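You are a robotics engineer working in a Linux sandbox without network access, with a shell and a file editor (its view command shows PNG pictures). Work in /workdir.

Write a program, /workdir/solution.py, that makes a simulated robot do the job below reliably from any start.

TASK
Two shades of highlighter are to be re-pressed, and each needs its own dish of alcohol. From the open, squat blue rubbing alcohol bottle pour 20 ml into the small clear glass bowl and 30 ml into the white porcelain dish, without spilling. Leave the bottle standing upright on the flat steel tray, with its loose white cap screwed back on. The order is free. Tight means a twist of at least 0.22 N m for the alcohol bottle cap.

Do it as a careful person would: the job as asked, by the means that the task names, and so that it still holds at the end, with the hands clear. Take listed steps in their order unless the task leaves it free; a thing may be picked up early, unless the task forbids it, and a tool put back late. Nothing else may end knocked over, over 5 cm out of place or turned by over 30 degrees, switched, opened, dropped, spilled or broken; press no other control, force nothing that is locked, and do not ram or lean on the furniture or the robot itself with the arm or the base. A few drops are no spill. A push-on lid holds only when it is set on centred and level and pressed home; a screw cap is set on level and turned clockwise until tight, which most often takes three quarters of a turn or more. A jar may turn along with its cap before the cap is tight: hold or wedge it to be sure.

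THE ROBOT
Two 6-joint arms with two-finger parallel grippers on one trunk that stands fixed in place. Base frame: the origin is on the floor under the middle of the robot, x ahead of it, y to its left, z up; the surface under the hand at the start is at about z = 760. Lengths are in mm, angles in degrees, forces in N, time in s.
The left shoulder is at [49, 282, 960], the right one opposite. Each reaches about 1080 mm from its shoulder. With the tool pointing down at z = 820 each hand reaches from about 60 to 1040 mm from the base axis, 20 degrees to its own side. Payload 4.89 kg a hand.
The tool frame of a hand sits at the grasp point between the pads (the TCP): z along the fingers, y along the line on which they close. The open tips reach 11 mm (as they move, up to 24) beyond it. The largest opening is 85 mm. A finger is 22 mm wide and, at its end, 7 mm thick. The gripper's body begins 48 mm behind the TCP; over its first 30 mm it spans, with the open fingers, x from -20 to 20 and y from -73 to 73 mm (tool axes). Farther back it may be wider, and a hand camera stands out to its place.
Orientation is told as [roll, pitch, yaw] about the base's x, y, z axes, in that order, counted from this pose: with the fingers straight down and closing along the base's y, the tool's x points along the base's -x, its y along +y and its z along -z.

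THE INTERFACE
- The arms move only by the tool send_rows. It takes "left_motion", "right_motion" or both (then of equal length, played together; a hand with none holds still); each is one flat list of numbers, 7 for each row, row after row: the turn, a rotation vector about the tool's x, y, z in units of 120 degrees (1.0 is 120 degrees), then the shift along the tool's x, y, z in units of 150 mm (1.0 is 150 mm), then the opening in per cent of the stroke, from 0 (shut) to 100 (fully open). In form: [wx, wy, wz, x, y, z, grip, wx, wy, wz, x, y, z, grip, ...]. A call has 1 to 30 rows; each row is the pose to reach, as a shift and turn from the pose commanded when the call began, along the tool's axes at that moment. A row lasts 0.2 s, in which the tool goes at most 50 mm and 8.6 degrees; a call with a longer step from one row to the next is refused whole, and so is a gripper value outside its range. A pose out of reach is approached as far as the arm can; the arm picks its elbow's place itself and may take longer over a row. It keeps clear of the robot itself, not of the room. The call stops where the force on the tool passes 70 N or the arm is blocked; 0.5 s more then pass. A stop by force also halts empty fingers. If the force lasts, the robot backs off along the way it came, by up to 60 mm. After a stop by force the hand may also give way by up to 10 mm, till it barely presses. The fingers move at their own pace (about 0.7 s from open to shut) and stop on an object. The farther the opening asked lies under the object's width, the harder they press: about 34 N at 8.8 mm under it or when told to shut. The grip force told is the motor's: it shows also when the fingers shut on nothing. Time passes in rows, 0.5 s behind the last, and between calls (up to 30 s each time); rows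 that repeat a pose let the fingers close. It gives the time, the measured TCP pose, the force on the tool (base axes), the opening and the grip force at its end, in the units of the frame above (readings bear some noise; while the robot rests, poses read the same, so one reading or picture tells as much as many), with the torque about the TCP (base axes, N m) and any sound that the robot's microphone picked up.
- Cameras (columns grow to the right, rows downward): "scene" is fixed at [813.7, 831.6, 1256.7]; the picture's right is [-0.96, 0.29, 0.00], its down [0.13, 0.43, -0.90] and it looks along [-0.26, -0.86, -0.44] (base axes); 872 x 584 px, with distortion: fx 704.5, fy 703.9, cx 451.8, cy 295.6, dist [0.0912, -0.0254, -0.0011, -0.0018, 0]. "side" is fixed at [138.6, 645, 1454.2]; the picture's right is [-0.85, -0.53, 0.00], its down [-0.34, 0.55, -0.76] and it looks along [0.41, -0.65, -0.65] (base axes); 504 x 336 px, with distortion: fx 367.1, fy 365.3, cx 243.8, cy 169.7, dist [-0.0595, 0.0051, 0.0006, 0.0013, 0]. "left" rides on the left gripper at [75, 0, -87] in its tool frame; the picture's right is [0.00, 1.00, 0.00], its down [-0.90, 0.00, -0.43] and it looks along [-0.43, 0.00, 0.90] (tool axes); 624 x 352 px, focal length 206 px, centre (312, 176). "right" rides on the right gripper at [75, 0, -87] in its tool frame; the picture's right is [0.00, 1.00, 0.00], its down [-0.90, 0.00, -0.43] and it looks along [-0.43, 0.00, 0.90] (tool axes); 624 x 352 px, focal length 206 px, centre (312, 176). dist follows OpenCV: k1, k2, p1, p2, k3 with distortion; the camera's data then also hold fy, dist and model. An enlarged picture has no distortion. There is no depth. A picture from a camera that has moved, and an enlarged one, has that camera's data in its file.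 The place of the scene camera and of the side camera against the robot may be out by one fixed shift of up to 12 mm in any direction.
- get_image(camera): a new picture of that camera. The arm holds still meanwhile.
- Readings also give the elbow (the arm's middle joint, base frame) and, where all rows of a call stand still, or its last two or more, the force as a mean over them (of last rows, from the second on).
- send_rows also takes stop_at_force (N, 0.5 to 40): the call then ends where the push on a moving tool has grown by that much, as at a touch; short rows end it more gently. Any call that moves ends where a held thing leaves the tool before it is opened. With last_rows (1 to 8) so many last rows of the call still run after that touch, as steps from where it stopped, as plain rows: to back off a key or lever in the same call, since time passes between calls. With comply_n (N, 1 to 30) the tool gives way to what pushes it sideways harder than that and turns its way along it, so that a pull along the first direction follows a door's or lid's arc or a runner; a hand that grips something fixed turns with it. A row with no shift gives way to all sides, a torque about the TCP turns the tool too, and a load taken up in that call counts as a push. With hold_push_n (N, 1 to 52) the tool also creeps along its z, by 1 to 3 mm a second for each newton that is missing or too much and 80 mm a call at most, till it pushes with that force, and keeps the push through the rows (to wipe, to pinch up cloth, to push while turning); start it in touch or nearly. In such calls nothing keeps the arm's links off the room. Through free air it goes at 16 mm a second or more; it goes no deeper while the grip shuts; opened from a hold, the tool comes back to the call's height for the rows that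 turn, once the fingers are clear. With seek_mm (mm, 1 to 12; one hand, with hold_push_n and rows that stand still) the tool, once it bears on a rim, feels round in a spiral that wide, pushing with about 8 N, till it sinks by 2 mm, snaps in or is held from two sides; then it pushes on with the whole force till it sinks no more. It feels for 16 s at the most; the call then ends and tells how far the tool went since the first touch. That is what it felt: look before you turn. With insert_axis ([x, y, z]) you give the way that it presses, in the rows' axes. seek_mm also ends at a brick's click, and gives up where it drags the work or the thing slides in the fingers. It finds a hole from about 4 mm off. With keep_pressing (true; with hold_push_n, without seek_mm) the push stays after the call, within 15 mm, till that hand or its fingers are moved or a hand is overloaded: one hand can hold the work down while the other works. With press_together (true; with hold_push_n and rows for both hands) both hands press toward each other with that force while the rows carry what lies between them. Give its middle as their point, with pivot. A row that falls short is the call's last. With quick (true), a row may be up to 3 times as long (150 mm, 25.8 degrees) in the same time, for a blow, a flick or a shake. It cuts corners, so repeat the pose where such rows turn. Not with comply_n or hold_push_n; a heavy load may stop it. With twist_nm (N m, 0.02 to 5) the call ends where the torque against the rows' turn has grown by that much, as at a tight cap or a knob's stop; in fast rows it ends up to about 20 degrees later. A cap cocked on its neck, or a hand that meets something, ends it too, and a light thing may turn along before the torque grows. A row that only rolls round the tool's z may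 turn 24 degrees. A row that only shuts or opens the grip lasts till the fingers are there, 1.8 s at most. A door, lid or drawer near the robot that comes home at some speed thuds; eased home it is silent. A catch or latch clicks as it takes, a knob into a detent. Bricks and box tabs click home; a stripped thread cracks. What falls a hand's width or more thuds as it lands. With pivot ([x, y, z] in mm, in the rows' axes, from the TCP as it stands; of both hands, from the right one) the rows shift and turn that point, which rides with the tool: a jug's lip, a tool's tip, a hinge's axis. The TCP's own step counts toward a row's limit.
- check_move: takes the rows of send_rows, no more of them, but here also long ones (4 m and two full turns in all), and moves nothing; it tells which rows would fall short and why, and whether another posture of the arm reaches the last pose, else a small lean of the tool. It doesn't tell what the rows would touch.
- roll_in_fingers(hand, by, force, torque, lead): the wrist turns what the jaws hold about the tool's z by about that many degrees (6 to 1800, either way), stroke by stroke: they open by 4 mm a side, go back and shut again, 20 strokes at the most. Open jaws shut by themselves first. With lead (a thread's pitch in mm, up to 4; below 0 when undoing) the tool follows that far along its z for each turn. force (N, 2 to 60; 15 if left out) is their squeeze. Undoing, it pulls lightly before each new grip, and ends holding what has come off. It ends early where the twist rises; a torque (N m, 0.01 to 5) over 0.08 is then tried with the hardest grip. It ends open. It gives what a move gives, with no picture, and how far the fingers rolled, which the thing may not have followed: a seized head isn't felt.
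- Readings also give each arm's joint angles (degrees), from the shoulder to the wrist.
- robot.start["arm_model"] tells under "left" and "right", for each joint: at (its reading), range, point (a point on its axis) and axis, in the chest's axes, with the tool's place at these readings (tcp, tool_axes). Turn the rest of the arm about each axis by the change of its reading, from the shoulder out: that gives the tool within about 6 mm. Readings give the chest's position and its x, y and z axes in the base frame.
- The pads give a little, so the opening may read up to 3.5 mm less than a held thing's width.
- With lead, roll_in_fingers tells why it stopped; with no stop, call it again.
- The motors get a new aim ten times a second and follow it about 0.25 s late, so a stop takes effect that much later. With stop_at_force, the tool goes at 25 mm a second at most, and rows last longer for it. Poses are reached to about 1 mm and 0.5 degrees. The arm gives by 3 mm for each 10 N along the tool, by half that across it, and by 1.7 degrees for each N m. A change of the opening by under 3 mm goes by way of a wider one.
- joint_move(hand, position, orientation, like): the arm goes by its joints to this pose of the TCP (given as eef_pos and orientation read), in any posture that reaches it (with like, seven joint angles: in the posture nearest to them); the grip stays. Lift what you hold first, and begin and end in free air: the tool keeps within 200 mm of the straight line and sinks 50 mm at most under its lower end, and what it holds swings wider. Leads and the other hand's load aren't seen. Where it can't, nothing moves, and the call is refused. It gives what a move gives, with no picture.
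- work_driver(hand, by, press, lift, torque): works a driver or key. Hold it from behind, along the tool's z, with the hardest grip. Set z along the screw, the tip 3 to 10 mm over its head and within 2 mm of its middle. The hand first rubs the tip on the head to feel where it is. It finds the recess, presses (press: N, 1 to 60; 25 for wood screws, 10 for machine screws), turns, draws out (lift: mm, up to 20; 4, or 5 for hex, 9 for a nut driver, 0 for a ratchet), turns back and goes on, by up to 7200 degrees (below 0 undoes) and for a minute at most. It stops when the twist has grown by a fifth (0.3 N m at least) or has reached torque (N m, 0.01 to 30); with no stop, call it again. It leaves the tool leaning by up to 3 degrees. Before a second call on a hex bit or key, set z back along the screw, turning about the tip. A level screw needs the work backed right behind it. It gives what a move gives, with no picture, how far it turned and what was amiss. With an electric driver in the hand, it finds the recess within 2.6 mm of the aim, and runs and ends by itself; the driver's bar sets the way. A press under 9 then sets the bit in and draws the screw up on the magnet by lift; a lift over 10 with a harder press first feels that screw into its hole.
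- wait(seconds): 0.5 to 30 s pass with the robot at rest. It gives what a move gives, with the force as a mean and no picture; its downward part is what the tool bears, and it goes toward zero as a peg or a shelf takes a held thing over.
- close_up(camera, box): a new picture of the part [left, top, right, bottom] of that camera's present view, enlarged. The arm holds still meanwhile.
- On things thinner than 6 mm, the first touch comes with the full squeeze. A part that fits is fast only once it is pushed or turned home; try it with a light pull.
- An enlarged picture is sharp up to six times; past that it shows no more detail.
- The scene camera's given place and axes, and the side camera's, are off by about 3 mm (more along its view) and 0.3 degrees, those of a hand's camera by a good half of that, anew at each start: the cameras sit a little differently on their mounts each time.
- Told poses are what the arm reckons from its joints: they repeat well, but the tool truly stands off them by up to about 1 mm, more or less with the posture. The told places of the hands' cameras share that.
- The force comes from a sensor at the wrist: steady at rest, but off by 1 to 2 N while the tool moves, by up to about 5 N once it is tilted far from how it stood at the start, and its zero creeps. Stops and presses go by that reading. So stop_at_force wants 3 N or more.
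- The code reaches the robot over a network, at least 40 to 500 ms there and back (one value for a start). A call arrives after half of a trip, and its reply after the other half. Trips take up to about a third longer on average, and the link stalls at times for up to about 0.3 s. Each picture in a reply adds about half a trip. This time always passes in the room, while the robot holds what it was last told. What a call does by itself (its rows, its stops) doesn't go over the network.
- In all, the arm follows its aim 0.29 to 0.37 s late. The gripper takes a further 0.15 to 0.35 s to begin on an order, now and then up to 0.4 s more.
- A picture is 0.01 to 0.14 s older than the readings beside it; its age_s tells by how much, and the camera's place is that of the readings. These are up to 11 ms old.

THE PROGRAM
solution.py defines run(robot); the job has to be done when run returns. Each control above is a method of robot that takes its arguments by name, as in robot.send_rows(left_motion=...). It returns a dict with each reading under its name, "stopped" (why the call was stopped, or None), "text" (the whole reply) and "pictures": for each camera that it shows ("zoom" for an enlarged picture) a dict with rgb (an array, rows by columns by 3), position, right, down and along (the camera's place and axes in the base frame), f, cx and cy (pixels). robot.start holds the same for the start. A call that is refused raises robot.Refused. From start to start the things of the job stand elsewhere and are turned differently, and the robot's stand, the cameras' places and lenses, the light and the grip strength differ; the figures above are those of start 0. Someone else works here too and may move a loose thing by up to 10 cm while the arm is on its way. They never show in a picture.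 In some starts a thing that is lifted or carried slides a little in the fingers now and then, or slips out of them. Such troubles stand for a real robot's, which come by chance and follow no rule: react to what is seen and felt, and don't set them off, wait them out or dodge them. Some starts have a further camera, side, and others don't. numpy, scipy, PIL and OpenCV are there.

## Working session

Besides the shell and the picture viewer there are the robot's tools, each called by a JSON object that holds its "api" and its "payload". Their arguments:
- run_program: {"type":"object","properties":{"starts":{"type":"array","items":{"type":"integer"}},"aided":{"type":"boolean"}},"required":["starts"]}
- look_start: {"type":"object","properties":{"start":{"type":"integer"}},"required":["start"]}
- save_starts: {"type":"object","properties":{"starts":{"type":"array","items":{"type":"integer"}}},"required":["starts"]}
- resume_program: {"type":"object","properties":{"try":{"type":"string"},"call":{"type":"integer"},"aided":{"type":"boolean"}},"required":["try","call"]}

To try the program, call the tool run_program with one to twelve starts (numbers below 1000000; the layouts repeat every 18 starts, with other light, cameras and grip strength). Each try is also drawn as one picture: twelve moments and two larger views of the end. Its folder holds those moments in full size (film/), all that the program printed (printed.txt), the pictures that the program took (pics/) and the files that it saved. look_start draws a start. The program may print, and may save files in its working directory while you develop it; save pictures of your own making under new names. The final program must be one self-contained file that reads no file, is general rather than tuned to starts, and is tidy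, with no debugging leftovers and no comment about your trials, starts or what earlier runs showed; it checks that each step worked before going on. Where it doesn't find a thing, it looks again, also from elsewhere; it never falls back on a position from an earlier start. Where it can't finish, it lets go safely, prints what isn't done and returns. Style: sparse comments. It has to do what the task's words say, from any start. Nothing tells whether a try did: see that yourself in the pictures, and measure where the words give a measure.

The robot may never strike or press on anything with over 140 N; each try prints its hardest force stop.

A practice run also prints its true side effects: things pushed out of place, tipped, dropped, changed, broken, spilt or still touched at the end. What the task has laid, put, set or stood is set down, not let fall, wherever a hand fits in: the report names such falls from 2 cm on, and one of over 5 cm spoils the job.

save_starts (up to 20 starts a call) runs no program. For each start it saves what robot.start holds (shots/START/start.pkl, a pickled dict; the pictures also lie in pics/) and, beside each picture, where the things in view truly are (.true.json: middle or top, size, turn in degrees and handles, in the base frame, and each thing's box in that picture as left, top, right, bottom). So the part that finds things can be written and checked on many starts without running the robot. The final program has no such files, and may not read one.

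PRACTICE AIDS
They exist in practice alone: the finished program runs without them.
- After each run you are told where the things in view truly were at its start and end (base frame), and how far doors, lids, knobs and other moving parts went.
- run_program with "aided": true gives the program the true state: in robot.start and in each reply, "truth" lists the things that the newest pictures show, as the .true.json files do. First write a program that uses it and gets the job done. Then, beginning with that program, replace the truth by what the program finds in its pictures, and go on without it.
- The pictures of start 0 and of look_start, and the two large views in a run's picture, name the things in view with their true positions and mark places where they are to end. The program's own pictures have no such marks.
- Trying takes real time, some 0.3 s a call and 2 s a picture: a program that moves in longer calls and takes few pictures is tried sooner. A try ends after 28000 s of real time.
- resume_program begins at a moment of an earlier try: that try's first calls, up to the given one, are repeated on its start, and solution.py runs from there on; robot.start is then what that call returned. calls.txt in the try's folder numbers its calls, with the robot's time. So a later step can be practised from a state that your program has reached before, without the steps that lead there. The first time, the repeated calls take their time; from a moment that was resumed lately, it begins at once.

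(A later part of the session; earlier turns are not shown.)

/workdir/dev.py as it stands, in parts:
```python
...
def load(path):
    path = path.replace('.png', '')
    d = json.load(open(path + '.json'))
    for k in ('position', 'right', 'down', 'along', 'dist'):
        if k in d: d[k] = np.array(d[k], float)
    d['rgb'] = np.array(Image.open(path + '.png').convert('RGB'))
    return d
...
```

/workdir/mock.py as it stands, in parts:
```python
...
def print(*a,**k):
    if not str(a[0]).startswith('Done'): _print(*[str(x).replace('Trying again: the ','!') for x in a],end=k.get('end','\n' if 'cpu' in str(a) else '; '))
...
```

```bash
cd /workdir; for n in 45 46 47 48 50 51 52 53; do echo "=== $n"; grep -E '^\s*[0-9.]+ !' runs/016_start$n/notes.txt | cut -c1-200; sed -n '/> seat_cap/,$p' runs/016_start$n/notes.txt | cut -c1-190; done
```

```text
=== 45
 233.5 > seat_cap left right [353.5   7.9 864. ] 23.52
 233.5 #42 mouth [-0.1  0.2 -0.3] tilt 0.49 0 share 1.00 at [353.3   8.3 864.2]
 249.7 left ['stop_at_force'] [354.2, 8.5, 890.2] [-0.1, 0.1, -156.7] F [0.3, 0.0, 0.7] Tz -0.01 w 33.10 40.60 ["stopped in row 7 (left hand): the force on the tool changed by as much as was
 249.7 #43 covered 1.00 cap [0.4 0.5 8. ]
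 253.7 left ['hold_push_n', 'seek_mm'] [352.8, 7.9, 880.8] [0.0, 0.0, -156.8] F [0.0, -0.3, -0.1] Tz 0.01 w 33.10 41.00 ['the left tool went since the first touch: [-1.2, -0.4, -9.2]', 'stop
 253.7 #44 covered 12.50 cap [-0.6 -0.5 -1. ]
 253.7 > screw_cap left right [353.5   7.9 864. ] 23.52
 255.7 left [] [352.8, 7.9, 880.8] [0.1, 0.0, -156.8] F [0.0, -0.2, -0.1] Tz 0.02 w 46.00 0.00 
 259.7 left [] [352.8, 8.1, 877.6] [0.1, 0.0, -106.5] F [0.3, 0.2, 0.0] Tz -0.02 w 33.10 40.70 
 262.4 left ['hold_push_n', 'twist_nm'] [353.1, 7.8, 876.4] [0.0, 0.0, 153.7] F [-1.1, 1.5, 5.2] Tz 0.04 w 33.10 41.00 
 264.6 left [] [353.1, 7.8, 876.4] [0.0, 0.0, 153.8] F [-0.3, 0.2, -0.2] Tz 0.00 w 46.00 0.10 
 269.8 left [] [353.0, 8.1, 876.1] [0.0, -0.1, -106.7] F [-0.2, 0.6, 0.2] Tz 0.00 w 33.10 40.40 
 272.5 left ['hold_push_n', 'twist_nm'] [353.4, 8.0, 875.0] [0.1, 0.0, 153.5] F [-1.4, 0.4, 5.0] Tz 0.05 w 33.10 40.20 
 274.7 left [] [353.3, 7.9, 875.0] [0.0, -0.1, 153.3] F [-0.3, -0.2, -0.2] Tz 0.01 w 46.40 0.00 
 279.9 left [] [352.4, 8.1, 876.6] [0.2, -0.1, -106.6] F [1.5, -0.7, 0.8] Tz 0.01 w 33.40 40.80 
 282.2 left ['hold_push_n', 'twist_nm'] [352.5, 7.5, 875.9] [0.0, 0.0, -173.1] F [-0.2, 0.3, 0.5] Tz -0.41 w 33.40 41.00 ['stopped in row 8 (left hand): the torque grew by the amount asked; 
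 283.9 left [] [352.4, 7.6, 875.8] [0.0, 0.0, -172.6] F [0.0, 0.1, 0.2] Tz 0.00 w 46.40 0.10 
 285.3 #45 covered 15.00 cap [-0.5  0.1 -4. ]
 287.2 left [] [353.4, 7.8, 878.1] [0.0, 0.0, -155.8] F [-0.1, 0.1, -0.1] Tz 0.00 w 56.20 0.10 
 296.2 right [] [351.6, 7.1, 807.1] [-1.8, 74.8, -158.6] F [0.2, -0.8, 0.3] Tz 0.01 w 85.10 0.00 
 299.0 #46 on tray True [ 1.  0. 49.]
 310.9 ML 0.0 17.4 24.9 31.2 0.0 8.8 16.8 20.9
=== 46
  80.4 ! pour Trouble('the right arm was stopped: stopped in row 6 (right hand): the held thing left the tool; the commanded pose is now the measured one')
 267.7 > seat_cap left right [550. 377. 864.] 238.40
 267.7 #47 mouth [-0.4 -0.6 -0.1] tilt 0.24 0 share 1.00 at [549.6 376.6 864.4]
 277.3 left ['stop_at_force'] [550.1, 377.6, 896.4] [-0.3, -0.2, 58.4] F [-0.4, 0.1, 1.0] Tz 0.01 w 33.20 36.90 ["stopped in row 5 (left hand): the force on the tool changed by as much as wa
 277.3 #48 covered 1.00 cap [1.1 0.8 8. ]
 283.7 left ['hold_push_n', 'seek_mm'] [548.2, 376.6, 887.0] [0.0, -0.1, 58.3] F [0.5, -0.4, 1.9] Tz -0.02 w 33.20 36.70 ['the left tool went since the first touch: [-1.8, -0.9, -9.3]', 'sto
 283.7 #49 covered 12.50 cap [-0.9 -0.2 -1. ]
 283.7 > screw_cap left right [550. 377. 864.] 238.40
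 285.9 left [] [548.2, 376.6, 886.9] [0.0, -0.1, 58.3] F [-0.4, -0.6, 0.6] Tz 0.00 w 46.00 0.00 
 290.7 left [] [548.5, 376.5, 877.9] [-0.1, -0.1, 108.6] F [-0.4, -0.7, 0.2] Tz 0.00 w 33.20 36.20 
 293.6 left ['hold_push_n', 'twist_nm'] [548.2, 376.9, 876.8] [0.1, -0.1, 8.6] F [-1.6, -0.1, 5.1] Tz 0.04 w 33.20 36.10 
 295.8 left [] [548.1, 376.9, 876.9] [0.1, -0.1, 8.6] F [-0.5, -0.6, 0.1] Tz 0.01 w 46.00 0.10 
 301.3 left [] [548.5, 376.5, 876.2] [0.1, 0.0, 108.3] F [0.7, 0.2, 1.0] Tz 0.00 w 33.20 36.80 
 304.2 left ['hold_push_n', 'twist_nm'] [548.3, 376.7, 875.0] [0.1, 0.0, 8.2] F [-1.2, -0.7, 5.0] Tz 0.05 w 33.20 36.70 
 306.5 left [] [548.2, 376.7, 875.1] [0.1, 0.0, 8.2] F [-0.2, -0.3, -0.2] Tz -0.01 w 46.00 0.00 
 312.0 left [] [548.5, 376.4, 876.4] [0.0, 0.1, 108.4] F [-0.2, -0.3, -0.1] Tz 0.00 w 33.20 36.80 
 314.3 left ['hold_push_n', 'twist_nm'] [548.4, 376.4, 875.4] [0.1, 0.1, 42.7] F [-0.8, 0.4, 0.6] Tz -0.42 w 33.20 37.30 ['stopped in row 8 (left hand): the torque grew by the amount asked; 
 316.4 left [] [548.4, 376.4, 875.4] [0.1, 0.1, 44.2] F [0.0, -0.5, 0.4] Tz -0.01 w 46.40 0.10 
 317.6 #50 covered 15.50 cap [ 0.  0. -4.]
 319.6 left [] [548.1, 376.4, 877.9] [-0.1, 0.0, 59.6] F [0.1, -0.4, -0.4] Tz -0.01 w 56.40 0.00 
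 326.6 right [] [548.8, 375.4, 807.0] [-0.1, 75.0, -122.3] F [1.1, -1.3, 0.5] Tz 0.18 w 85.20 0.00 
 329.7 #51 on tray True [ 1.  1. 49.]
 344.9 ML 0.0 15.4 24.3 31.3 0.0 9.7 17.7 21.7
=== 47
 237.4 > seat_cap left right [608.  240.8 864. ] 230.28
 237.4 #42 mouth [-0.5  0.7 -0.6] tilt 0.31 0 share 1.00 at [608.5 241.  863.9]
 250.5 left ['stop_at_force'] [608.5, 240.8, 881.0] [0.0, 0.2, 50.3] F [0.6, 0.0, 0.5] Tz 0.00 w 33.50 39.80 ["stopped in row 10 (left hand): the force on the tool changed by as much as was 
 250.5 #43 covered 11.50 cap [ 0.7  0.2 -1. ]
 250.5 > screw_cap left right [608.  240.8 864. ] 230.28
 252.6 left [] [608.4, 240.8, 881.0] [0.0, 0.2, 50.3] F [0.0, 0.0, 0.1] Tz 0.00 w 46.40 0.00 
 256.8 left [] [608.4, 240.6, 878.0] [0.1, 0.0, 100.3] F [-0.1, -0.1, 0.2] Tz 0.00 w 33.50 39.90 
 259.6 left ['hold_push_n', 'twist_nm'] [608.3, 240.8, 877.0] [0.1, -0.1, 0.4] F [-0.5, 0.2, 4.9] Tz 0.03 w 33.50 40.40 
 261.9 left [] [608.2, 240.8, 877.1] [0.1, -0.1, 0.4] F [-0.1, 0.3, 0.2] Tz -0.01 w 46.40 0.10 
 267.2 left [] [608.5, 240.6, 875.8] [0.2, -0.2, 100.3] F [-0.4, -0.2, 0.4] Tz -0.02 w 33.50 39.80 
 270.1 left ['hold_push_n', 'twist_nm'] [608.6, 240.4, 874.9] [0.2, -0.1, 0.2] F [-0.4, -0.7, 4.8] Tz 0.04 w 33.50 39.90 
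 272.4 left [] [608.5, 240.4, 875.0] [0.2, -0.1, 0.1] F [0.4, 0.0, 0.0] Tz 0.00 w 46.40 0.10 
 277.7 left [] [608.2, 241.6, 875.8] [0.1, 0.3, 100.3] F [0.3, -0.6, -0.3] Tz -0.02 w 33.10 40.30 
 280.1 left ['hold_push_n', 'twist_nm'] [609.0, 241.1, 875.3] [0.1, 0.2, 35.0] F [-0.8, 0.4, 0.8] Tz -0.42 w 33.10 39.90 ['stopped in row 8 (left hand): the torque grew by the amount asked; 
 282.2 left [] [609.0, 241.1, 875.3] [0.1, 0.2, 36.0] F [0.0, -0.3, -0.2] Tz -0.01 w 46.40 0.10 
 283.5 #44 covered 14.50 cap [-0.   0.2 -4. ]
 285.7 left [] [608.8, 241.1, 877.3] [0.1, 0.2, 51.4] F [0.1, 0.0, -0.4] Tz -0.02 w 56.60 0.10 
 293.1 right [] [607.2, 239.4, 807.5] [0.9, 75.3, -129.5] F [-0.5, -0.7, 1.0] Tz 0.08 w 85.00 0.00 
 296.3 #45 on tray True [ 2. -1. 49.]
 310.2 ML 0.0 15.9 24.6 31.5 0.0 8.3 16.9 21.3
=== 48
 277.0 > seat_cap left right [453.6 298.2 864. ] 241.25
 277.0 #42 mouth [-1.4  0.5  0.5] tilt 0.06 0 share 1.00 at [452.5 297.5 865. ]
 289.3 left ['stop_at_force'] [454.2, 299.5, 889.8] [-0.1, 0.0, 61.2] F [0.8, 0.3, 0.8] Tz 0.02 w 33.60 29.90 ["stopped in row 7 (left hand): the force on the tool changed by as much as was 
 289.3 #43 covered 1.00 cap [ 0.6 -0.1  8. ]
 296.9 left ['hold_push_n', 'seek_mm'] [453.0, 297.4, 880.3] [-0.1, 0.0, 61.1] F [0.8, 0.1, 0.5] Tz 0.01 w 33.60 29.80 ['the left tool went since the first touch: [-1.1, -2.0, -9.3]', 'stopp
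 296.9 #44 covered 13.00 cap [-0.4 -2.1 -1. ]
 296.9 > screw_cap left right [453.6 298.2 864. ] 241.25
 299.8 left [] [453.0, 297.4, 880.3] [-0.1, 0.0, 61.1] F [0.5, 0.3, -0.2] Tz 0.01 w 46.50 0.10 
 304.6 left [] [453.2, 297.1, 878.0] [-0.1, -0.1, 111.3] F [0.1, 0.1, 0.0] Tz 0.01 w 33.60 29.50 
 307.9 left ['hold_push_n', 'twist_nm'] [453.3, 297.4, 876.7] [0.0, 0.0, 11.2] F [-0.9, 0.5, 5.8] Tz 0.05 w 33.60 29.90 
 310.4 left [] [453.2, 297.4, 876.8] [0.0, 0.0, 11.1] F [0.4, 0.4, 0.4] Tz 0.01 w 46.50 0.00 
 317.1 left [] [452.5, 297.7, 876.6] [0.0, 0.0, 111.1] F [0.9, 0.6, -0.2] Tz -0.01 w 33.60 29.00 
 320.4 left ['hold_push_n', 'twist_nm'] [453.0, 297.7, 875.6] [-0.1, -0.1, 11.3] F [2.7, -0.8, 2.3] Tz 0.04 w 33.60 29.50 
 322.4 left [] [452.9, 297.6, 874.0] [0.0, -0.1, 11.3] F [0.4, 0.2, -0.3] Tz 0.00 w 46.50 0.10 
 328.5 left [] [452.9, 297.3, 876.4] [0.0, -0.2, 111.1] F [0.5, 0.7, -0.2] Tz -0.01 w 33.20 30.30 
 331.2 left ['hold_push_n', 'twist_nm'] [453.3, 297.3, 875.6] [0.2, -0.1, 45.9] F [0.1, 0.9, 0.3] Tz -0.41 w 33.20 29.50 ['stopped in row 8 (left hand): the torque grew by the amount asked; 
 333.4 left [] [453.3, 297.3, 875.5] [0.1, -0.2, 46.5] F [0.6, 0.2, -0.1] Tz 0.00 w 46.50 0.10 
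 334.9 #45 covered 15.50 cap [ 0.4 -1.2 -4. ]
 337.9 left [] [453.1, 297.0, 877.8] [-0.4, -0.1, 61.8] F [0.2, 0.4, 0.3] Tz -0.01 w 56.30 0.10 
 346.0 right [] [452.5, 297.1, 806.5] [-2.0, 75.1, -121.2] F [4.3, 0.0, 2.8] Tz 0.50 w 85.00 0.00 
 349.8 #46 on tray True [ 1.  3. 49.]
 365.7 ML 0.0 15.8 25.1 31.3 0.0 9.6 17.0 20.1
=== 50
 245.8 > seat_cap left right [629.8  55.8 864. ] 211.88
 245.8 #42 mouth [-0.5 -0.1 -0.2] tilt 0.19 0 share 1.00 at [629.7  55.8 864.3]
 260.8 left ['stop_at_force'] [629.7, 56.1, 885.6] [0.2, 0.0, 31.9] F [-0.7, 0.3, 1.3] Tz 0.03 w 33.60 41.90 ["stopped in row 9 (left hand): the force on the tool changed by as much as was a
 260.8 #43 covered 12.00 cap [-0.1 -0.1 -1. ]
 260.8 > screw_cap left right [629.8  55.8 864. ] 211.88
 263.3 left [] [630.8, 56.1, 885.6] [0.2, 0.1, 31.9] F [0.0, -0.1, 0.2] Tz 0.02 w 46.40 0.20 
 267.6 left [] [630.2, 56.3, 877.8] [0.2, -0.1, 81.8] F [-2.1, 0.7, 0.4] Tz 0.01 w 33.10 41.50 
 270.6 left ['hold_push_n', 'twist_nm'] [630.1, 55.8, 876.4] [0.0, -0.1, -18.3] F [-1.6, 0.2, 4.7] Tz 0.07 w 33.10 42.00 
 273.0 left [] [630.0, 55.9, 876.5] [0.0, 0.0, -18.3] F [0.4, 0.2, 0.6] Tz 0.01 w 46.40 0.20 
 278.8 left [] [629.5, 56.1, 875.6] [0.1, 0.0, 82.1] F [-1.5, 0.0, -0.2] Tz 0.04 w 33.10 41.40 
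 281.8 left ['hold_push_n', 'twist_nm'] [629.5, 55.8, 874.4] [0.2, 0.0, -17.9] F [-1.8, 0.2, 4.3] Tz 0.06 w 33.10 41.00 
 284.1 left [] [629.5, 55.9, 874.5] [0.2, 0.0, -17.9] F [0.2, 0.0, -0.3] Tz 0.02 w 46.40 0.00 
 289.9 left [] [629.7, 56.4, 875.6] [0.1, 0.3, 81.9] F [-1.1, 0.0, -0.1] Tz 0.01 w 33.10 41.80 
 292.4 left ['hold_push_n', 'twist_nm'] [630.0, 56.2, 874.8] [0.1, 0.4, 15.6] F [-0.1, -0.1, 0.9] Tz -0.39 w 33.10 41.70 ['stopped in row 8 (left hand): the torque grew by the amount asked; 
 294.4 left [] [629.9, 56.2, 874.7] [0.0, 0.4, 16.9] F [0.6, 0.1, 0.0] Tz 0.02 w 46.10 0.00 
 296.0 #44 covered 14.50 cap [ 0.2  0.2 -4. ]
 298.5 left [] [629.9, 56.4, 877.9] [-0.1, -0.1, 32.9] F [0.7, -0.1, -0.3] Tz 0.00 w 56.00 0.00 
 307.4 right [] [628.5, 55.3, 806.7] [-0.6, 75.2, -149.3] F [4.4, 1.3, -3.3] Tz 0.16 w 85.30 0.10 
 310.8 #45 on tray True [ 1. -2. 49.]
 323.6 ML 0.0 16.4 25.6 30.6 0.0 9.2 17.3 20.7
=== 51
 236.7 > seat_cap left right [593.8 418.2 864. ] 245.57
 236.7 #42 mouth [-0.  -1.2 -0.9] tilt 0.44 0 share 1.00 at [594.3 419.1 863.5]
 246.9 left ['stop_at_force'] [593.7, 418.9, 884.0] [-0.1, -0.1, 65.5] F [0.4, 0.2, 1.2] Tz -0.01 w 33.10 40.10 ["stopped in row 9 (left hand): the force on the tool changed by as much as wa
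 246.9 #43 covered 3.00 cap [0.1 0.6 8. ]
 250.7 left ['hold_push_n', 'seek_mm'] [594.2, 419.4, 874.5] [0.4, -0.1, 65.5] F [-1.1, 0.2, 1.1] Tz -0.01 w 33.10 39.90 ['the left tool went since the first touch: [0.4, 0.3, -9.0]', 'stopp
 250.7 #44 covered 12.00 cap [ 0.1  0.6 -1. ]
 250.7 > screw_cap left right [593.8 418.2 864. ] 245.57
 252.9 left [] [594.2, 419.4, 874.5] [0.3, -0.1, 65.5] F [-0.5, -0.1, 0.6] Tz -0.03 w 46.00 0.00 
 256.9 left [] [594.1, 419.2, 878.2] [0.1, 0.2, 115.4] F [-0.1, 0.0, 0.4] Tz -0.02 w 32.90 40.00 
 259.8 left ['hold_push_n', 'twist_nm'] [594.0, 419.8, 876.9] [0.1, 0.2, 15.5] F [0.3, 0.6, 3.3] Tz 0.03 w 32.90 39.00 
 261.5 left [] [594.0, 419.9, 876.0] [0.0, 0.2, 15.5] F [0.5, -0.3, 0.4] Tz -0.02 w 46.00 0.10 
 266.9 left [] [594.5, 419.1, 876.7] [-0.2, 0.2, 115.7] F [-0.2, -0.3, 0.3] Tz -0.02 w 33.10 39.90 
 269.7 left ['hold_push_n', 'twist_nm'] [594.3, 419.4, 875.4] [0.0, 0.2, 15.5] F [-3.2, 1.6, 3.8] Tz 0.02 w 33.10 39.80 
 271.9 left [] [594.0, 419.6, 875.4] [0.0, 0.2, 15.4] F [0.6, 0.3, 0.1] Tz -0.01 w 46.00 0.20 
 277.3 left [] [594.7, 418.6, 877.4] [-0.4, 0.0, 115.6] F [-0.8, -0.1, 0.9] Tz 0.00 w 33.10 39.50 
 279.7 left ['hold_push_n', 'twist_nm'] [593.6, 419.0, 876.7] [-0.2, 0.0, 49.1] F [-0.9, 0.4, 0.4] Tz -0.44 w 33.10 39.60 ['stopped in row 8 (left hand): the torque grew by the amount asked;
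 281.5 left [] [593.7, 419.0, 876.8] [-0.3, 0.0, 50.2] F [0.3, 0.7, 0.2] Tz -0.02 w 46.40 0.00 
 282.9 #45 covered 14.50 cap [ 1.2  1.8 -4. ]
 284.9 left [] [594.7, 419.4, 878.1] [-0.3, 0.0, 66.4] F [0.5, -0.4, 0.6] Tz -0.01 w 56.40 0.00 
 291.7 right [] [594.0, 416.3, 807.2] [1.2, 75.2, -113.7] F [1.3, -2.3, 1.1] Tz 0.24 w 85.20 0.10 
 294.7 #46 on tray True [ 1.  1. 49.]
 310.3 ML 0.0 14.5 27.1 30.5 0.0 8.1 18.1 20.5
=== 52
 237.9 > seat_cap left right [608.6 432.2 864. ] 245.33
 237.9 #42 mouth [-0.2 -0.2 -1.5] tilt 0.46 0 share 1.00 at [609.8 435.2 863. ]
 247.3 left ['stop_at_force'] [609.1, 433.9, 892.4] [0.0, -0.1, 65.4] F [-0.1, 0.4, 1.0] Tz 0.02 w 33.50 32.10 ["stopped in row 7 (left hand): the force on the tool changed by as much as was
 247.3 #43 covered 3.00 cap [-0.2  0.4  8. ]
 250.9 left ['hold_push_n', 'seek_mm'] [610.0, 434.5, 883.2] [0.4, 0.0, 65.4] F [-0.6, -0.2, 1.6] Tz 0.01 w 33.50 31.70 ['the left tool went since the first touch: [0.9, 0.3, -9.1]', 'stoppe
 250.9 #44 covered 12.50 cap [ 0.8  0.4 -1. ]
 250.9 > screw_cap left right [608.6 432.2 864. ] 245.33
 253.3 left [] [610.1, 434.5, 883.2] [0.4, 0.0, 65.3] F [-0.3, 0.0, 0.1] Tz 0.00 w 46.50 0.10 
 257.5 left [] [610.3, 434.5, 877.9] [0.2, 0.0, 115.4] F [-0.4, -0.3, -0.4] Tz 0.03 w 33.50 31.70 
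 260.3 left ['hold_push_n', 'twist_nm'] [610.1, 434.6, 876.7] [-0.1, 0.1, 15.3] F [-1.1, -0.2, 4.6] Tz 0.03 w 33.50 31.80 
 262.6 left [] [610.1, 434.5, 876.8] [-0.1, 0.1, 15.3] F [-0.1, 0.0, -0.3] Tz 0.00 w 46.50 0.00 
 268.0 left [] [610.5, 434.3, 876.4] [0.2, -0.1, 115.3] F [-0.3, 0.0, 0.0] Tz 0.01 w 33.50 31.90 
 270.9 left ['hold_push_n', 'twist_nm'] [610.0, 434.6, 875.2] [-0.1, -0.1, 15.4] F [-1.4, 0.7, 4.3] Tz 0.03 w 33.50 31.70 
 273.2 left [] [610.0, 434.5, 875.2] [-0.1, -0.1, 15.4] F [-0.2, -0.2, 0.1] Tz 0.02 w 46.50 0.00 
 278.8 left [] [610.5, 434.5, 875.9] [0.1, -0.2, 115.2] F [-0.6, 0.3, 0.1] Tz 0.00 w 33.20 31.80 
 281.1 left ['hold_push_n', 'twist_nm'] [610.2, 434.1, 875.1] [0.0, -0.1, 48.6] F [-1.8, 0.3, 0.6] Tz -0.39 w 33.20 31.60 ['stopped in row 9 (left hand): the torque grew by the amount asked;
 283.0 left [] [610.2, 434.2, 875.1] [0.0, -0.1, 50.4] F [-0.4, 0.0, -0.8] Tz 0.01 w 45.90 0.10 
 284.5 #45 covered 13.50 cap [ 1.4  1.8 -4. ]
 286.6 left [] [610.3, 434.4, 878.2] [0.1, -0.1, 67.1] F [0.1, -0.3, -0.7] Tz -0.02 w 56.10 0.10 
 293.5 right [] [608.7, 430.7, 807.1] [-0.3, 75.1, -115.4] F [-1.4, -1.0, -0.3] Tz -0.08 w 85.20 0.10 
 296.9 #46 on tray True [ 4.  0. 49.]
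 313.0 ML 0.0 15.1 26.6 29.6 0.0 9.6 17.4 20.9
=== 53
  72.3 ! pour Trouble('the right arm was stopped: stopped in row 6 (right hand): the held thing left the tool; the commanded pose is now the measured one')
  92.6 ! pour Trouble("the bottle's mouth can't be seen")
  94.8 ! recover Trouble('the right arm was stopped: stopped in row 1 (right hand): the held thing left the tool; the commanded pose is now the measured one')
  94.8 ! pour Trouble('the bottle slipped out')
 268.9 > seat_cap left right [491.5 389.1 864. ] 241.94
 268.9 #52 mouth [ 0.2 -0.3 -0.1] tilt 0.30 0 share 0.99 at [492.5 389.7 864.4]
 278.5 left ['stop_at_force'] [493.4, 390.0, 887.4] [-0.2, 0.1, 62.2] F [0.4, -0.1, 2.0] Tz 0.02 w 33.10 34.10 ["stopped in row 8 (left hand): the force on the tool changed by as much as was
 278.5 #53 covered 2.50 cap [ 0.2 -1.3  8. ]
 282.8 left ['hold_push_n', 'seek_mm'] [493.2, 391.3, 877.8] [0.3, 0.7, 62.3] F [0.6, -0.4, 1.4] Tz 0.02 w 33.10 33.60 ['the left tool went since the first touch: [-0.3, 1.2, -9.2]', 'stoppe
 282.8 #54 covered 12.50 cap [ 0.2 -0.3 -1. ]
 282.8 > screw_cap left right [491.5 389.1 864. ] 241.94
 284.6 left [] [493.2, 391.3, 877.8] [0.3, 0.7, 62.3] F [0.6, -0.4, 0.5] Tz 0.02 w 46.00 0.10 
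 288.5 left [] [493.0, 391.1, 878.1] [-0.1, 0.2, 112.0] F [-0.2, -0.1, 0.6] Tz 0.01 w 33.10 33.40 
 291.2 left ['hold_push_n', 'twist_nm'] [492.7, 390.9, 876.9] [-0.1, 0.1, 11.8] F [-0.1, 0.0, 3.8] Tz 0.04 w 33.10 33.20 
 292.9 left [] [493.0, 391.2, 875.8] [-0.1, 0.1, 11.7] F [0.7, -0.8, 1.0] Tz 0.00 w 46.00 0.10 
 298.2 left [] [493.1, 391.5, 876.7] [0.1, -0.1, 111.9] F [-0.7, -0.2, 0.4] Tz 0.01 w 33.10 33.40 
 300.9 left ['hold_push_n', 'twist_nm'] [493.7, 391.0, 875.3] [0.1, 0.1, 12.0] F [-0.8, -0.6, 5.5] Tz 0.04 w 33.10 33.70 
 303.1 left [] [493.7, 391.0, 875.4] [0.0, 0.1, 12.0] F [0.5, 0.0, 0.3] Tz 0.01 w 46.40 0.10 
 308.1 left [] [492.7, 392.0, 876.6] [-0.1, 0.1, 112.1] F [-0.9, -0.2, 0.3] Tz 0.01 w 33.10 34.00 
 310.4 left ['hold_push_n', 'twist_nm'] [493.6, 391.8, 875.9] [0.0, 0.1, 47.0] F [-0.6, 0.1, 0.9] Tz -0.40 w 33.10 33.80 ['stopped in row 8 (left hand): the torque grew by the amount asked; 
 312.1 left [] [493.7, 391.8, 875.9] [0.0, 0.1, 48.3] F [0.4, 0.1, 0.7] Tz 0.01 w 46.40 0.00 
 313.2 #55 covered 13.50 cap [ 1.5  0.9 -4. ]
 315.3 left [] [493.6, 391.6, 877.6] [-0.1, 0.1, 63.0] F [0.1, 0.0, -0.1] Tz 0.02 w 56.40 0.00 
 321.8 right [] [492.2, 388.2, 807.2] [0.0, 75.4, -118.5] F [0.6, 5.9, -0.2] Tz -0.26 w 85.20 0.10 
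 324.6 #56 on tray True [ 3.  4. 49.]
 339.0 ML 0.0 15.5 26.2 31.9 0.0 7.4 16.7 20.9
```

```bash
cd /workdir; cat tmp/sheet.py; sed -n 1,25p d_log.py; cat p_pour.py; cat runs/016_start49/calls.txt | sed -n '/take_cap/,$p' | head -5; tail -80 runs/016_start49/calls.txt | cut -c1-120 | head -60
```

```text
import sys; sys.path.insert(0,'.')
from dev import *
def sheet(runs, pat, cols, w, out='tmp/a.png'):
    import re
    ims=[]
    for r in runs:
        for k,e in enumerate(pickle.load(open(f'runs/{r}/log.pkl','rb'))):
            if re.fullmatch(pat,e['tag']):
                a=e['pic']['rgb']; a=cv2.resize(a,(w,int(w*a.shape[0]/a.shape[1])),interpolation=cv2.INTER_AREA)
                cv2.putText(a,f"{r[2:]} {k} {e['tag']}",(2,12),0,.42,(255,255,0)); ims.append(a)
    save(tile(ims,cols),out)
if __name__=='__main__': sheet(sys.argv[4:],sys.argv[1],int(sys.argv[2]),int(sys.argv[3]))


# dev logging: pictures with truth -> log.pkl, events -> notes.txt
import pickle, sys, traceback
LOG, NOTES, TRUTH, NOW = [], [], {}, {'t': 0}
NAMES = {'rubbing alcohol bottle': 'bottle', 'porcelain mixing dish': 'dish', 'small glass bowl': 'bowl', 'drying tray': 'tray', 'alcohol bottle cap': 'cap'}
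np.set_printoptions(precision=1, suppress=True, linewidth=200)
def say(*a): NOTES.append('%6.1f ' % NOW['t'] + ' '.join(('%.2f' % x if isinstance(x, (float, np.floating)) else str(x)) for x in a))
def note(r):
    NOW['t'] = r.get('t', NOW['t']); NOW['fresh'] = []
    for t in r.get('truth', []):
        if 'centre' in t and t['name'] in NAMES:
            k = NAMES[t['name']]; old = TRUTH.get(k); TRUTH[k] = dict(t); NOW['fresh'].append(k)
            if old and k != 'bottle' and apart(old['centre'], t['centre']) > 3 and t['centre'][2] < 800 and old['centre'][2] < 800: say('TRUTH moved', k, old['centre'], t['centre'])
    return r
class Spy:
    def __init__(s, robot): s.robot = robot; note(robot.start)
    def __getattr__(s, k): return getattr(s.robot, k)
    def get_image(s, **k): return note(s.robot.get_image(**k))
    def close_up(s, **k): return note(s.robot.close_up(**k))
    def joint_move(s, **k): r = note(s.robot.joint_move(**k)); say('joint_move', k['hand'], r[k['hand'] + '_joint angles']); return r
    def send_rows(s, **k):
        r = note(s.robot.send_rows(**k)); n = 'left' if 'left_motion' in k else 'right'
        odd = [l[:230] for l in r['text'].split('\n') if not l.startswith(('left_', 'right_', 'chest', 't:')) and 'allow' not in l and l.strip()]
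        if odd or len(k) > 1 or r[n + '_gripper_width'] != NOW.get(n, 0) and abs(r[n + '_gripper_width'] - NOW.get(n, 0)) > .5:


# ---------------------------------------------------------------- the liquid

# The inside of the vessels: depths under the rim, and the radii there.
INSIDE = {DISH: ([1, 11, 12.7, 14.5, 16.7, 18.7, 20.7, 24, 26, 27],
                 [37.3, 34.6, 34.2, 33.5, 32.3, 31.2, 29.9, 26.8, 22, 14]),
          BOWL: ([1, 9, 11.5, 14, 16, 18, 20.5, 23, 26, 29, 30.5],
                 [26, 24.3, 23.8, 23.3, 22.7, 22, 20.8, 19.3, 16.7, 12, 6])}


def pool_volume(pic, vessel, centre, size):
    """The volume under the level at which the bluish pool meets the far wall."""
    depths = np.arange(INSIDE[vessel][0][-1], 2, -0.05)
    radii = np.interp(depths, *INSIDE[vessel])
    ways = ring(np.zeros(3), 1, azimuth_of(centre - pic["position"]) + np.arange(-80, 81, 2))[:, None]
    colour = log_colour(pic, 0.7)
    wall = centre + size * (radii[:, None] * ways - depths[:, None] * UP)
    inner, outer = [sample(colour[..., 2] - colour[..., 0], project(pic, wall + by * ways)) for by in (-0.45, 0.45)]
    step = np.sort(np.nan_to_num(inner - outer), 0)[16:56].mean(0)
    level = ndimage.gaussian_filter1d(step, 3).argmax()
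    return np.pi * (radii[:level] ** 2).sum() * 0.05 / 1000 if step[level] > 0.03 else 0.0


class Flow:
    """The tilt at which the bottle is about to run, learnt anew from each pour."""

    ML_PER_DEGREE = 5.5
    PROMPT = 0.56  # the part of the liquid over the lip that one pour lets out

    def __init__(self):
        self.onset = 81.0

    def ready_tilt(self):
        return self.onset - 7

    def tilts_for(self, volume):
        ready, top = self.ready_tilt(), self.onset + volume / (self.PROMPT * self.ML_PER_DEGREE)
        return [ready, *np.linspace(ready, top, 8), *[top] * 10, *np.linspace(top, ready, 4)[1:], *[ready] * 7]

    def learn(self, top, volume):
        self.onset = top - max(volume, 0) * (1 / self.PROMPT - 1) / self.ML_PER_DEGREE
87 175.4 s close_up
88 177.5 s send_rows
89 179.0 s send_rows
90 180.3 s send_rows
91 180.5 s close_up
92 181.4 s get_image
93 182.6 s send_rows
94 189.3 s send_rows
95 191.2 s send_rows
96 192.2 s send_rows
97 193.1 s send_rows
98 199.8 s send_rows
99 199.9 s close_up
100 201.5 s send_rows
101 201.6 s close_up
102 204.0 s send_rows
103 205.9 s send_rows
104 207.6 s send_rows
105 209.1 s send_rows
106 211.0 s send_rows
107 213.3 s send_rows
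108 219.2 s send_rows
109 225.9 s send_rows
110 228.4 s send_rows
111 228.5 s get_image
112 228.7 s close_up
113 231.3 s send_rows
114 231.4 s close_up
115 235.2 s send_rows
116 235.3 s close_up
117 236.9 s send_rows
118 239.2 s send_rows
119 239.3 s close_up
120 246.1 s send_rows
121 247.2 s send_rows
122 249.9 s send_rows
123 250.1 s close_up
124 267.8 s send_rows
125 267.9 s close_up
126 271.2 s send_rows
127 273.3 s send_rows
128 275.0 s send_rows
129 277.7 s send_rows
130 281.0 s send_rows
131 284.4 s send_rows
132 286.3 s send_rows
133 289.0 s send_rows
134 292.1 s send_rows
135 295.5 s send_rows
136 297.2 s send_rows
137 299.9 s send_rows
138 303.2 s send_rows
139 306.6 s send_rows
140 308.5 s send_rows
141 311.7 s send_rows
142 313.4 s send_rows
143 315.2 s send_rows
144 317.5 s send_rows
145 318.4 s send_rows
146 319.8 s send_rows
```

View /workdir/runs/016_start49/film.png

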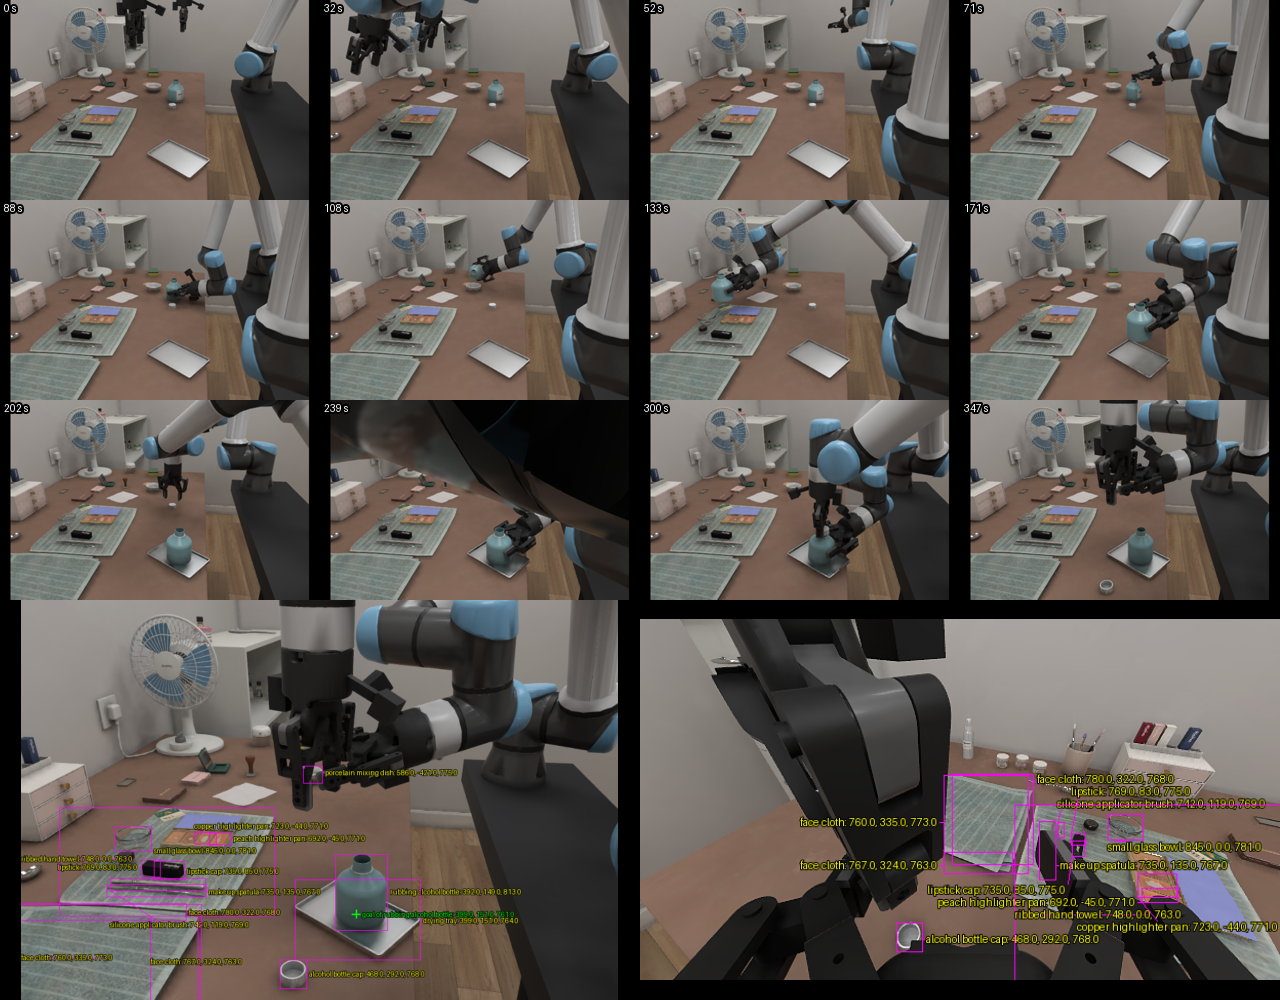

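```bash
cd /workdir; python3 tmp/sheet.py 'covered' 4 400 016_start49 016_start46 016_start51 016_start47 016_start50; python3 - <<'E'
import pickle,numpy as np
np.set_printoptions(precision=1,suppress=True)
for n in range(45,54):
    L=pickle.load(open(f'runs/016_start{n}/log.pkl','rb'))
    print(n)
    for k,e in enumerate(L):
        if e['tag'] in('covered',) or (e['tag']=='mouth' and e['by']=='seat_cap') or e['tag']=='take_cap':
            print('  ',k,e['tag'],e['t'],e['truth'].get('cap'), 'cap' in e['fresh'])
E
```

```text
45
   36 take_cap 194.5 {'name': 'alcohol bottle cap', 'centre': [410.0, -170.0, 768.0], 'size': [34.0, 34.0, 16.0], 'yaw': -90.0, 'tilt': 0, 'foot_top_z': [760.0, 776.0]} True
   37 take_cap 196.2 {'name': 'alcohol bottle cap', 'centre': [410.0, -170.0, 768.0], 'size': [34.0, 34.0, 16.0], 'yaw': -90.0, 'tilt': 0, 'foot_top_z': [760.0, 776.0]} True
   42 mouth 233.5 {'name': 'alcohol bottle cap', 'centre': [458.0, 755.0, 981.0], 'size': [34.0, 34.0, 16.0], 'yaw': -35.0, 'tilt': 0, 'foot_top_z': [973.0, 989.0]} True
   43 covered 249.7 {'name': 'alcohol bottle cap', 'centre': [354.0, 9.0, 872.0], 'size': [34.0, 34.0, 16.0], 'yaw': 128.0, 'tilt': 0, 'foot_top_z': [864.0, 880.0]} True
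   44 covered 253.7 {'name': 'alcohol bottle cap', 'centre': [353.0, 8.0, 863.0], 'size': [34.0, 34.0, 16.0], 'yaw': 128.0, 'tilt': 0, 'foot_top_z': [855.0, 871.0]} True
   45 covered 285.3 {'name': 'alcohol bottle cap', 'centre': [353.0, 8.0, 860.0], 'size': [34.0, 34.0, 16.0], 'yaw': -139.0, 'tilt': 0, 'foot_top_z': [852.0, 868.0]} True
46
   41 take_cap 223.2 {'name': 'alcohol bottle cap', 'centre': [510.0, -170.0, 768.0], 'size': [34.0, 34.0, 16.0], 'yaw': -90.0, 'tilt': 0, 'foot_top_z': [760.0, 776.0]} True
   42 take_cap 225.3 {'name': 'alcohol bottle cap', 'centre': [510.0, -170.0, 768.0], 'size': [34.0, 34.0, 16.0], 'yaw': -90.0, 'tilt': 0, 'foot_top_z': [760.0, 776.0]} True
   47 mouth 267.7 {'name': 'alcohol bottle cap', 'centre': [460.0, 756.0, 976.0], 'size': [34.0, 34.0, 16.0], 'yaw': -38.0, 'tilt': 0, 'foot_top_z': [968.0, 984.0]} True
   48 covered 277.3 {'name': 'alcohol bottle cap', 'centre': [551.0, 378.0, 872.0], 'size': [34.0, 34.0, 16.0], 'yaw': -20.0, 'tilt': 0, 'foot_top_z': [864.0, 880.0]} True
   49 covered 283.7 {'name': 'alcohol bottle cap', 'centre': [549.0, 377.0, 863.0], 'size': [34.0, 34.0, 16.0], 'yaw': -20.0, 'tilt': 0, 'foot_top_z': [855.0, 871.0]} True
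   50 covered 317.6 {'name': 'alcohol bottle cap', 'centre': [550.0, 377.0, 860.0], 'size': [34.0, 34.0, 16.0], 'yaw': 74.0, 'tilt': 0, 'foot_top_z': [852.0, 868.0]} True
47
   36 take_cap 194.7 {'name': 'alcohol bottle cap', 'centre': [560.0, -20.0, 768.0], 'size': [34.0, 34.0, 16.0], 'yaw': -90.0, 'tilt': 0, 'foot_top_z': [760.0, 776.0]} True
   37 take_cap 196.7 {'name': 'alcohol bottle cap', 'centre': [560.0, -20.0, 768.0], 'size': [34.0, 34.0, 16.0], 'yaw': -90.0, 'tilt': 0, 'foot_top_z': [760.0, 776.0]} True
   42 mouth 237.4 {'name': 'alcohol bottle cap', 'centre': [458.0, 755.0, 981.0], 'size': [34.0, 34.0, 16.0], 'yaw': -50.0, 'tilt': 0, 'foot_top_z': [973.0, 989.0]} True
   43 covered 250.5 {'name': 'alcohol bottle cap', 'centre': [609.0, 241.0, 863.0], 'size': [34.0, 34.0, 16.0], 'yaw': -40.0, 'tilt': 0, 'foot_top_z': [855.0, 871.0]} True
   44 covered 283.5 {'name': 'alcohol bottle cap', 'centre': [608.0, 241.0, 860.0], 'size': [34.0, 34.0, 16.0], 'yaw': 55.0, 'tilt': 0, 'foot_top_z': [852.0, 868.0]} True
48
   36 take_cap 227.0 {'name': 'alcohol bottle cap', 'centre': [510.0, -120.0, 768.0], 'size': [34.0, 34.0, 16.0], 'yaw': -90.0, 'tilt': 0, 'foot_top_z': [760.0, 776.0]} True
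   37 take_cap 229.8 {'name': 'alcohol bottle cap', 'centre': [510.0, -120.0, 768.0], 'size': [34.0, 34.0, 16.0], 'yaw': -90.0, 'tilt': 0, 'foot_top_z': [760.0, 776.0]} True
   42 mouth 277.0 {'name': 'alcohol bottle cap', 'centre': [458.0, 754.0, 983.0], 'size': [34.0, 34.0, 16.0], 'yaw': -50.0, 'tilt': 0, 'foot_top_z': [974.0, 991.0]} True
   43 covered 289.3 {'name': 'alcohol bottle cap', 'centre': [454.0, 299.0, 872.0], 'size': [34.0, 34.0, 16.0], 'yaw': -29.0, 'tilt': 0, 'foot_top_z': [864.0, 880.0]} True
   44 covered 296.9 {'name': 'alcohol bottle cap', 'centre': [453.0, 297.0, 863.0], 'size': [34.0, 34.0, 16.0], 'yaw': -29.0, 'tilt': 0, 'foot_top_z': [855.0, 871.0]} True
   45 covered 334.9 {'name': 'alcohol bottle cap', 'centre': [454.0, 297.0, 860.0], 'size': [34.0, 34.0, 16.0], 'yaw': 65.0, 'tilt': 0, 'foot_top_z': [852.0, 868.0]} True
49
   40 take_cap 199.8 {'name': 'alcohol bottle cap', 'centre': [460.0, -220.0, 768.0], 'size': [34.0, 34.0, 16.0], 'yaw': -90.0, 'tilt': 0, 'foot_top_z': [760.0, 776.0]} True
   41 take_cap 201.5 {'name': 'alcohol bottle cap', 'centre': [460.0, -220.0, 768.0], 'size': [34.0, 34.0, 16.0], 'yaw': -90.0, 'tilt': 0, 'foot_top_z': [760.0, 776.0]} True
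   46 mouth 239.2 {'name': 'alcohol bottle cap', 'centre': [458.0, 755.0, 987.0], 'size': [34.0, 34.0, 16.0], 'yaw': -37.0, 'tilt': 0, 'foot_top_z': [979.0, 995.0]} True
   47 covered 249.9 {'name': 'alcohol bottle cap', 'centre': [397.0, 152.0, 873.0], 'size': [34.0, 34.0, 16.0], 'yaw': 145.0, 'tilt': 0, 'foot_top_z': [865.0, 881.0]} True
   48 covered 267.8 {'name': 'alcohol bottle cap', 'centre': [393.0, 155.0, 867.0], 'size': [34.0, 34.0, 16.0], 'yaw': 143.0, 'tilt': 1, 'foot_top_z': [859.0, 876.0]} True
50
   36 take_cap 202.0 {'name': 'alcohol bottle cap', 'centre': [610.0, -220.0, 768.0], 'size': [34.0, 34.0, 16.0], 'yaw': -90.0, 'tilt': 0, 'foot_top_z': [760.0, 776.0]} True
   37 take_cap 204.3 {'name': 'alcohol bottle cap', 'centre': [610.0, -220.0, 768.0], 'size': [34.0, 34.0, 16.0], 'yaw': -90.0, 'tilt': 0, 'foot_top_z': [760.0, 776.0]} True
   42 mouth 245.8 {'name': 'alcohol bottle cap', 'centre': [459.0, 755.0, 978.0], 'size': [34.0, 34.0, 16.0], 'yaw': -20.0, 'tilt': 0, 'foot_top_z': [970.0, 986.0]} True
   43 covered 260.8 {'name': 'alcohol bottle cap', 'centre': [630.0, 56.0, 863.0], 'size': [34.0, 34.0, 16.0], 'yaw': -28.0, 'tilt': 0, 'foot_top_z': [855.0, 871.0]} True
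   44 covered 296.0 {'name': 'alcohol bottle cap', 'centre': [630.0, 56.0, 860.0], 'size': [34.0, 34.0, 16.0], 'yaw': 65.0, 'tilt': 0, 'foot_top_z': [852.0, 868.0]} True
51
   36 take_cap 192.6 {'name': 'alcohol bottle cap', 'centre': [560.0, -120.0, 768.0], 'size': [34.0, 34.0, 16.0], 'yaw': -90.0, 'tilt': 0, 'foot_top_z': [760.0, 776.0]} True
   37 take_cap 194.5 {'name': 'alcohol bottle cap', 'centre': [560.0, -120.0, 768.0], 'size': [34.0, 34.0, 16.0], 'yaw': -90.0, 'tilt': 0, 'foot_top_z': [760.0, 776.0]} True
   42 mouth 236.7 {'name': 'alcohol bottle cap', 'centre': [459.0, 755.0, 985.0], 'size': [34.0, 34.0, 16.0], 'yaw': -66.0, 'tilt': 0, 'foot_top_z': [977.0, 993.0]} True
   43 covered 246.9 {'name': 'alcohol bottle cap', 'centre': [594.0, 419.0, 872.0], 'size': [34.0, 34.0, 16.0], 'yaw': -38.0, 'tilt': 0, 'foot_top_z': [864.0, 880.0]} True
   44 covered 250.7 {'name': 'alcohol bottle cap', 'centre': [594.0, 419.0, 863.0], 'size': [34.0, 34.0, 16.0], 'yaw': -38.0, 'tilt': 0, 'foot_top_z': [855.0, 871.0]} True
   45 covered 282.9 {'name': 'alcohol bottle cap', 'centre': [595.0, 420.0, 860.0], 'size': [34.0, 34.0, 16.0], 'yaw': 55.0, 'tilt': 0, 'foot_top_z': [852.0, 868.0]} True
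52
   36 take_cap 193.8 {'name': 'alcohol bottle cap', 'centre': [560.0, -70.0, 768.0], 'size': [34.0, 34.0, 16.0], 'yaw': -90.0, 'tilt': 0, 'foot_top_z': [760.0, 776.0]} True
   37 take_cap 195.8 {'name': 'alcohol bottle cap', 'centre': [560.0, -70.0, 768.0], 'size': [34.0, 34.0, 16.0], 'yaw': -90.0, 'tilt': 0, 'foot_top_z': [760.0, 776.0]} True
   42 mouth 237.9 {'name': 'alcohol bottle cap', 'centre': [458.0, 753.0, 979.0], 'size': [34.0, 34.0, 16.0], 'yaw': -50.0, 'tilt': 0, 'foot_top_z': [971.0, 988.0]} True
   43 covered 247.3 {'name': 'alcohol bottle cap', 'centre': [609.0, 434.0, 872.0], 'size': [34.0, 34.0, 16.0], 'yaw': -25.0, 'tilt': 0, 'foot_top_z': [864.0, 880.0]} True
   44 covered 250.9 {'name': 'alcohol bottle cap', 'centre': [610.0, 434.0, 863.0], 'size': [34.0, 34.0, 16.0], 'yaw': -25.0, 'tilt': 0, 'foot_top_z': [855.0, 871.0]} True
   45 covered 284.5 {'name': 'alcohol bottle cap', 'centre': [610.0, 434.0, 860.0], 'size': [34.0, 34.0, 16.0], 'yaw': 72.0, 'tilt': 0, 'foot_top_z': [852.0, 868.0]} True
53
   46 take_cap 227.2 {'name': 'alcohol bottle cap', 'centre': [410.0, -120.0, 768.0], 'size': [34.0, 34.0, 16.0], 'yaw': -90.0, 'tilt': 0, 'foot_top_z': [760.0, 776.0]} True
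   47 take_cap 228.9 {'name': 'alcohol bottle cap', 'centre': [410.0, -120.0, 768.0], 'size': [34.0, 34.0, 16.0], 'yaw': -90.0, 'tilt': 0, 'foot_top_z': [760.0, 776.0]} True
   52 mouth 268.9 {'name': 'alcohol bottle cap', 'centre': [458.0, 753.0, 982.0], 'size': [34.0, 34.0, 16.0], 'yaw': -37.0, 'tilt': 0, 'foot_top_z': [974.0, 990.0]} True
   53 covered 278.5 {'name': 'alcohol bottle cap', 'centre': [493.0, 389.0, 872.0], 'size': [34.0, 34.0, 16.0], 'yaw': -15.0, 'tilt': 0, 'foot_top_z': [864.0, 881.0]} True
   54 covered 282.8 {'name': 'alcohol bottle cap', 'centre': [493.0, 390.0, 863.0], 'size': [34.0, 34.0, 16.0], 'yaw': -15.0, 'tilt': 0, 'foot_top_z': [855.0, 871.0]} True
   55 covered 313.2 {'name': 'alcohol bottle cap', 'centre': [493.0, 390.0, 860.0], 'size': [34.0, 34.0, 16.0], 'yaw': 78.0, 'tilt': 0, 'foot_top_z': [852.0, 868.0]} True
```

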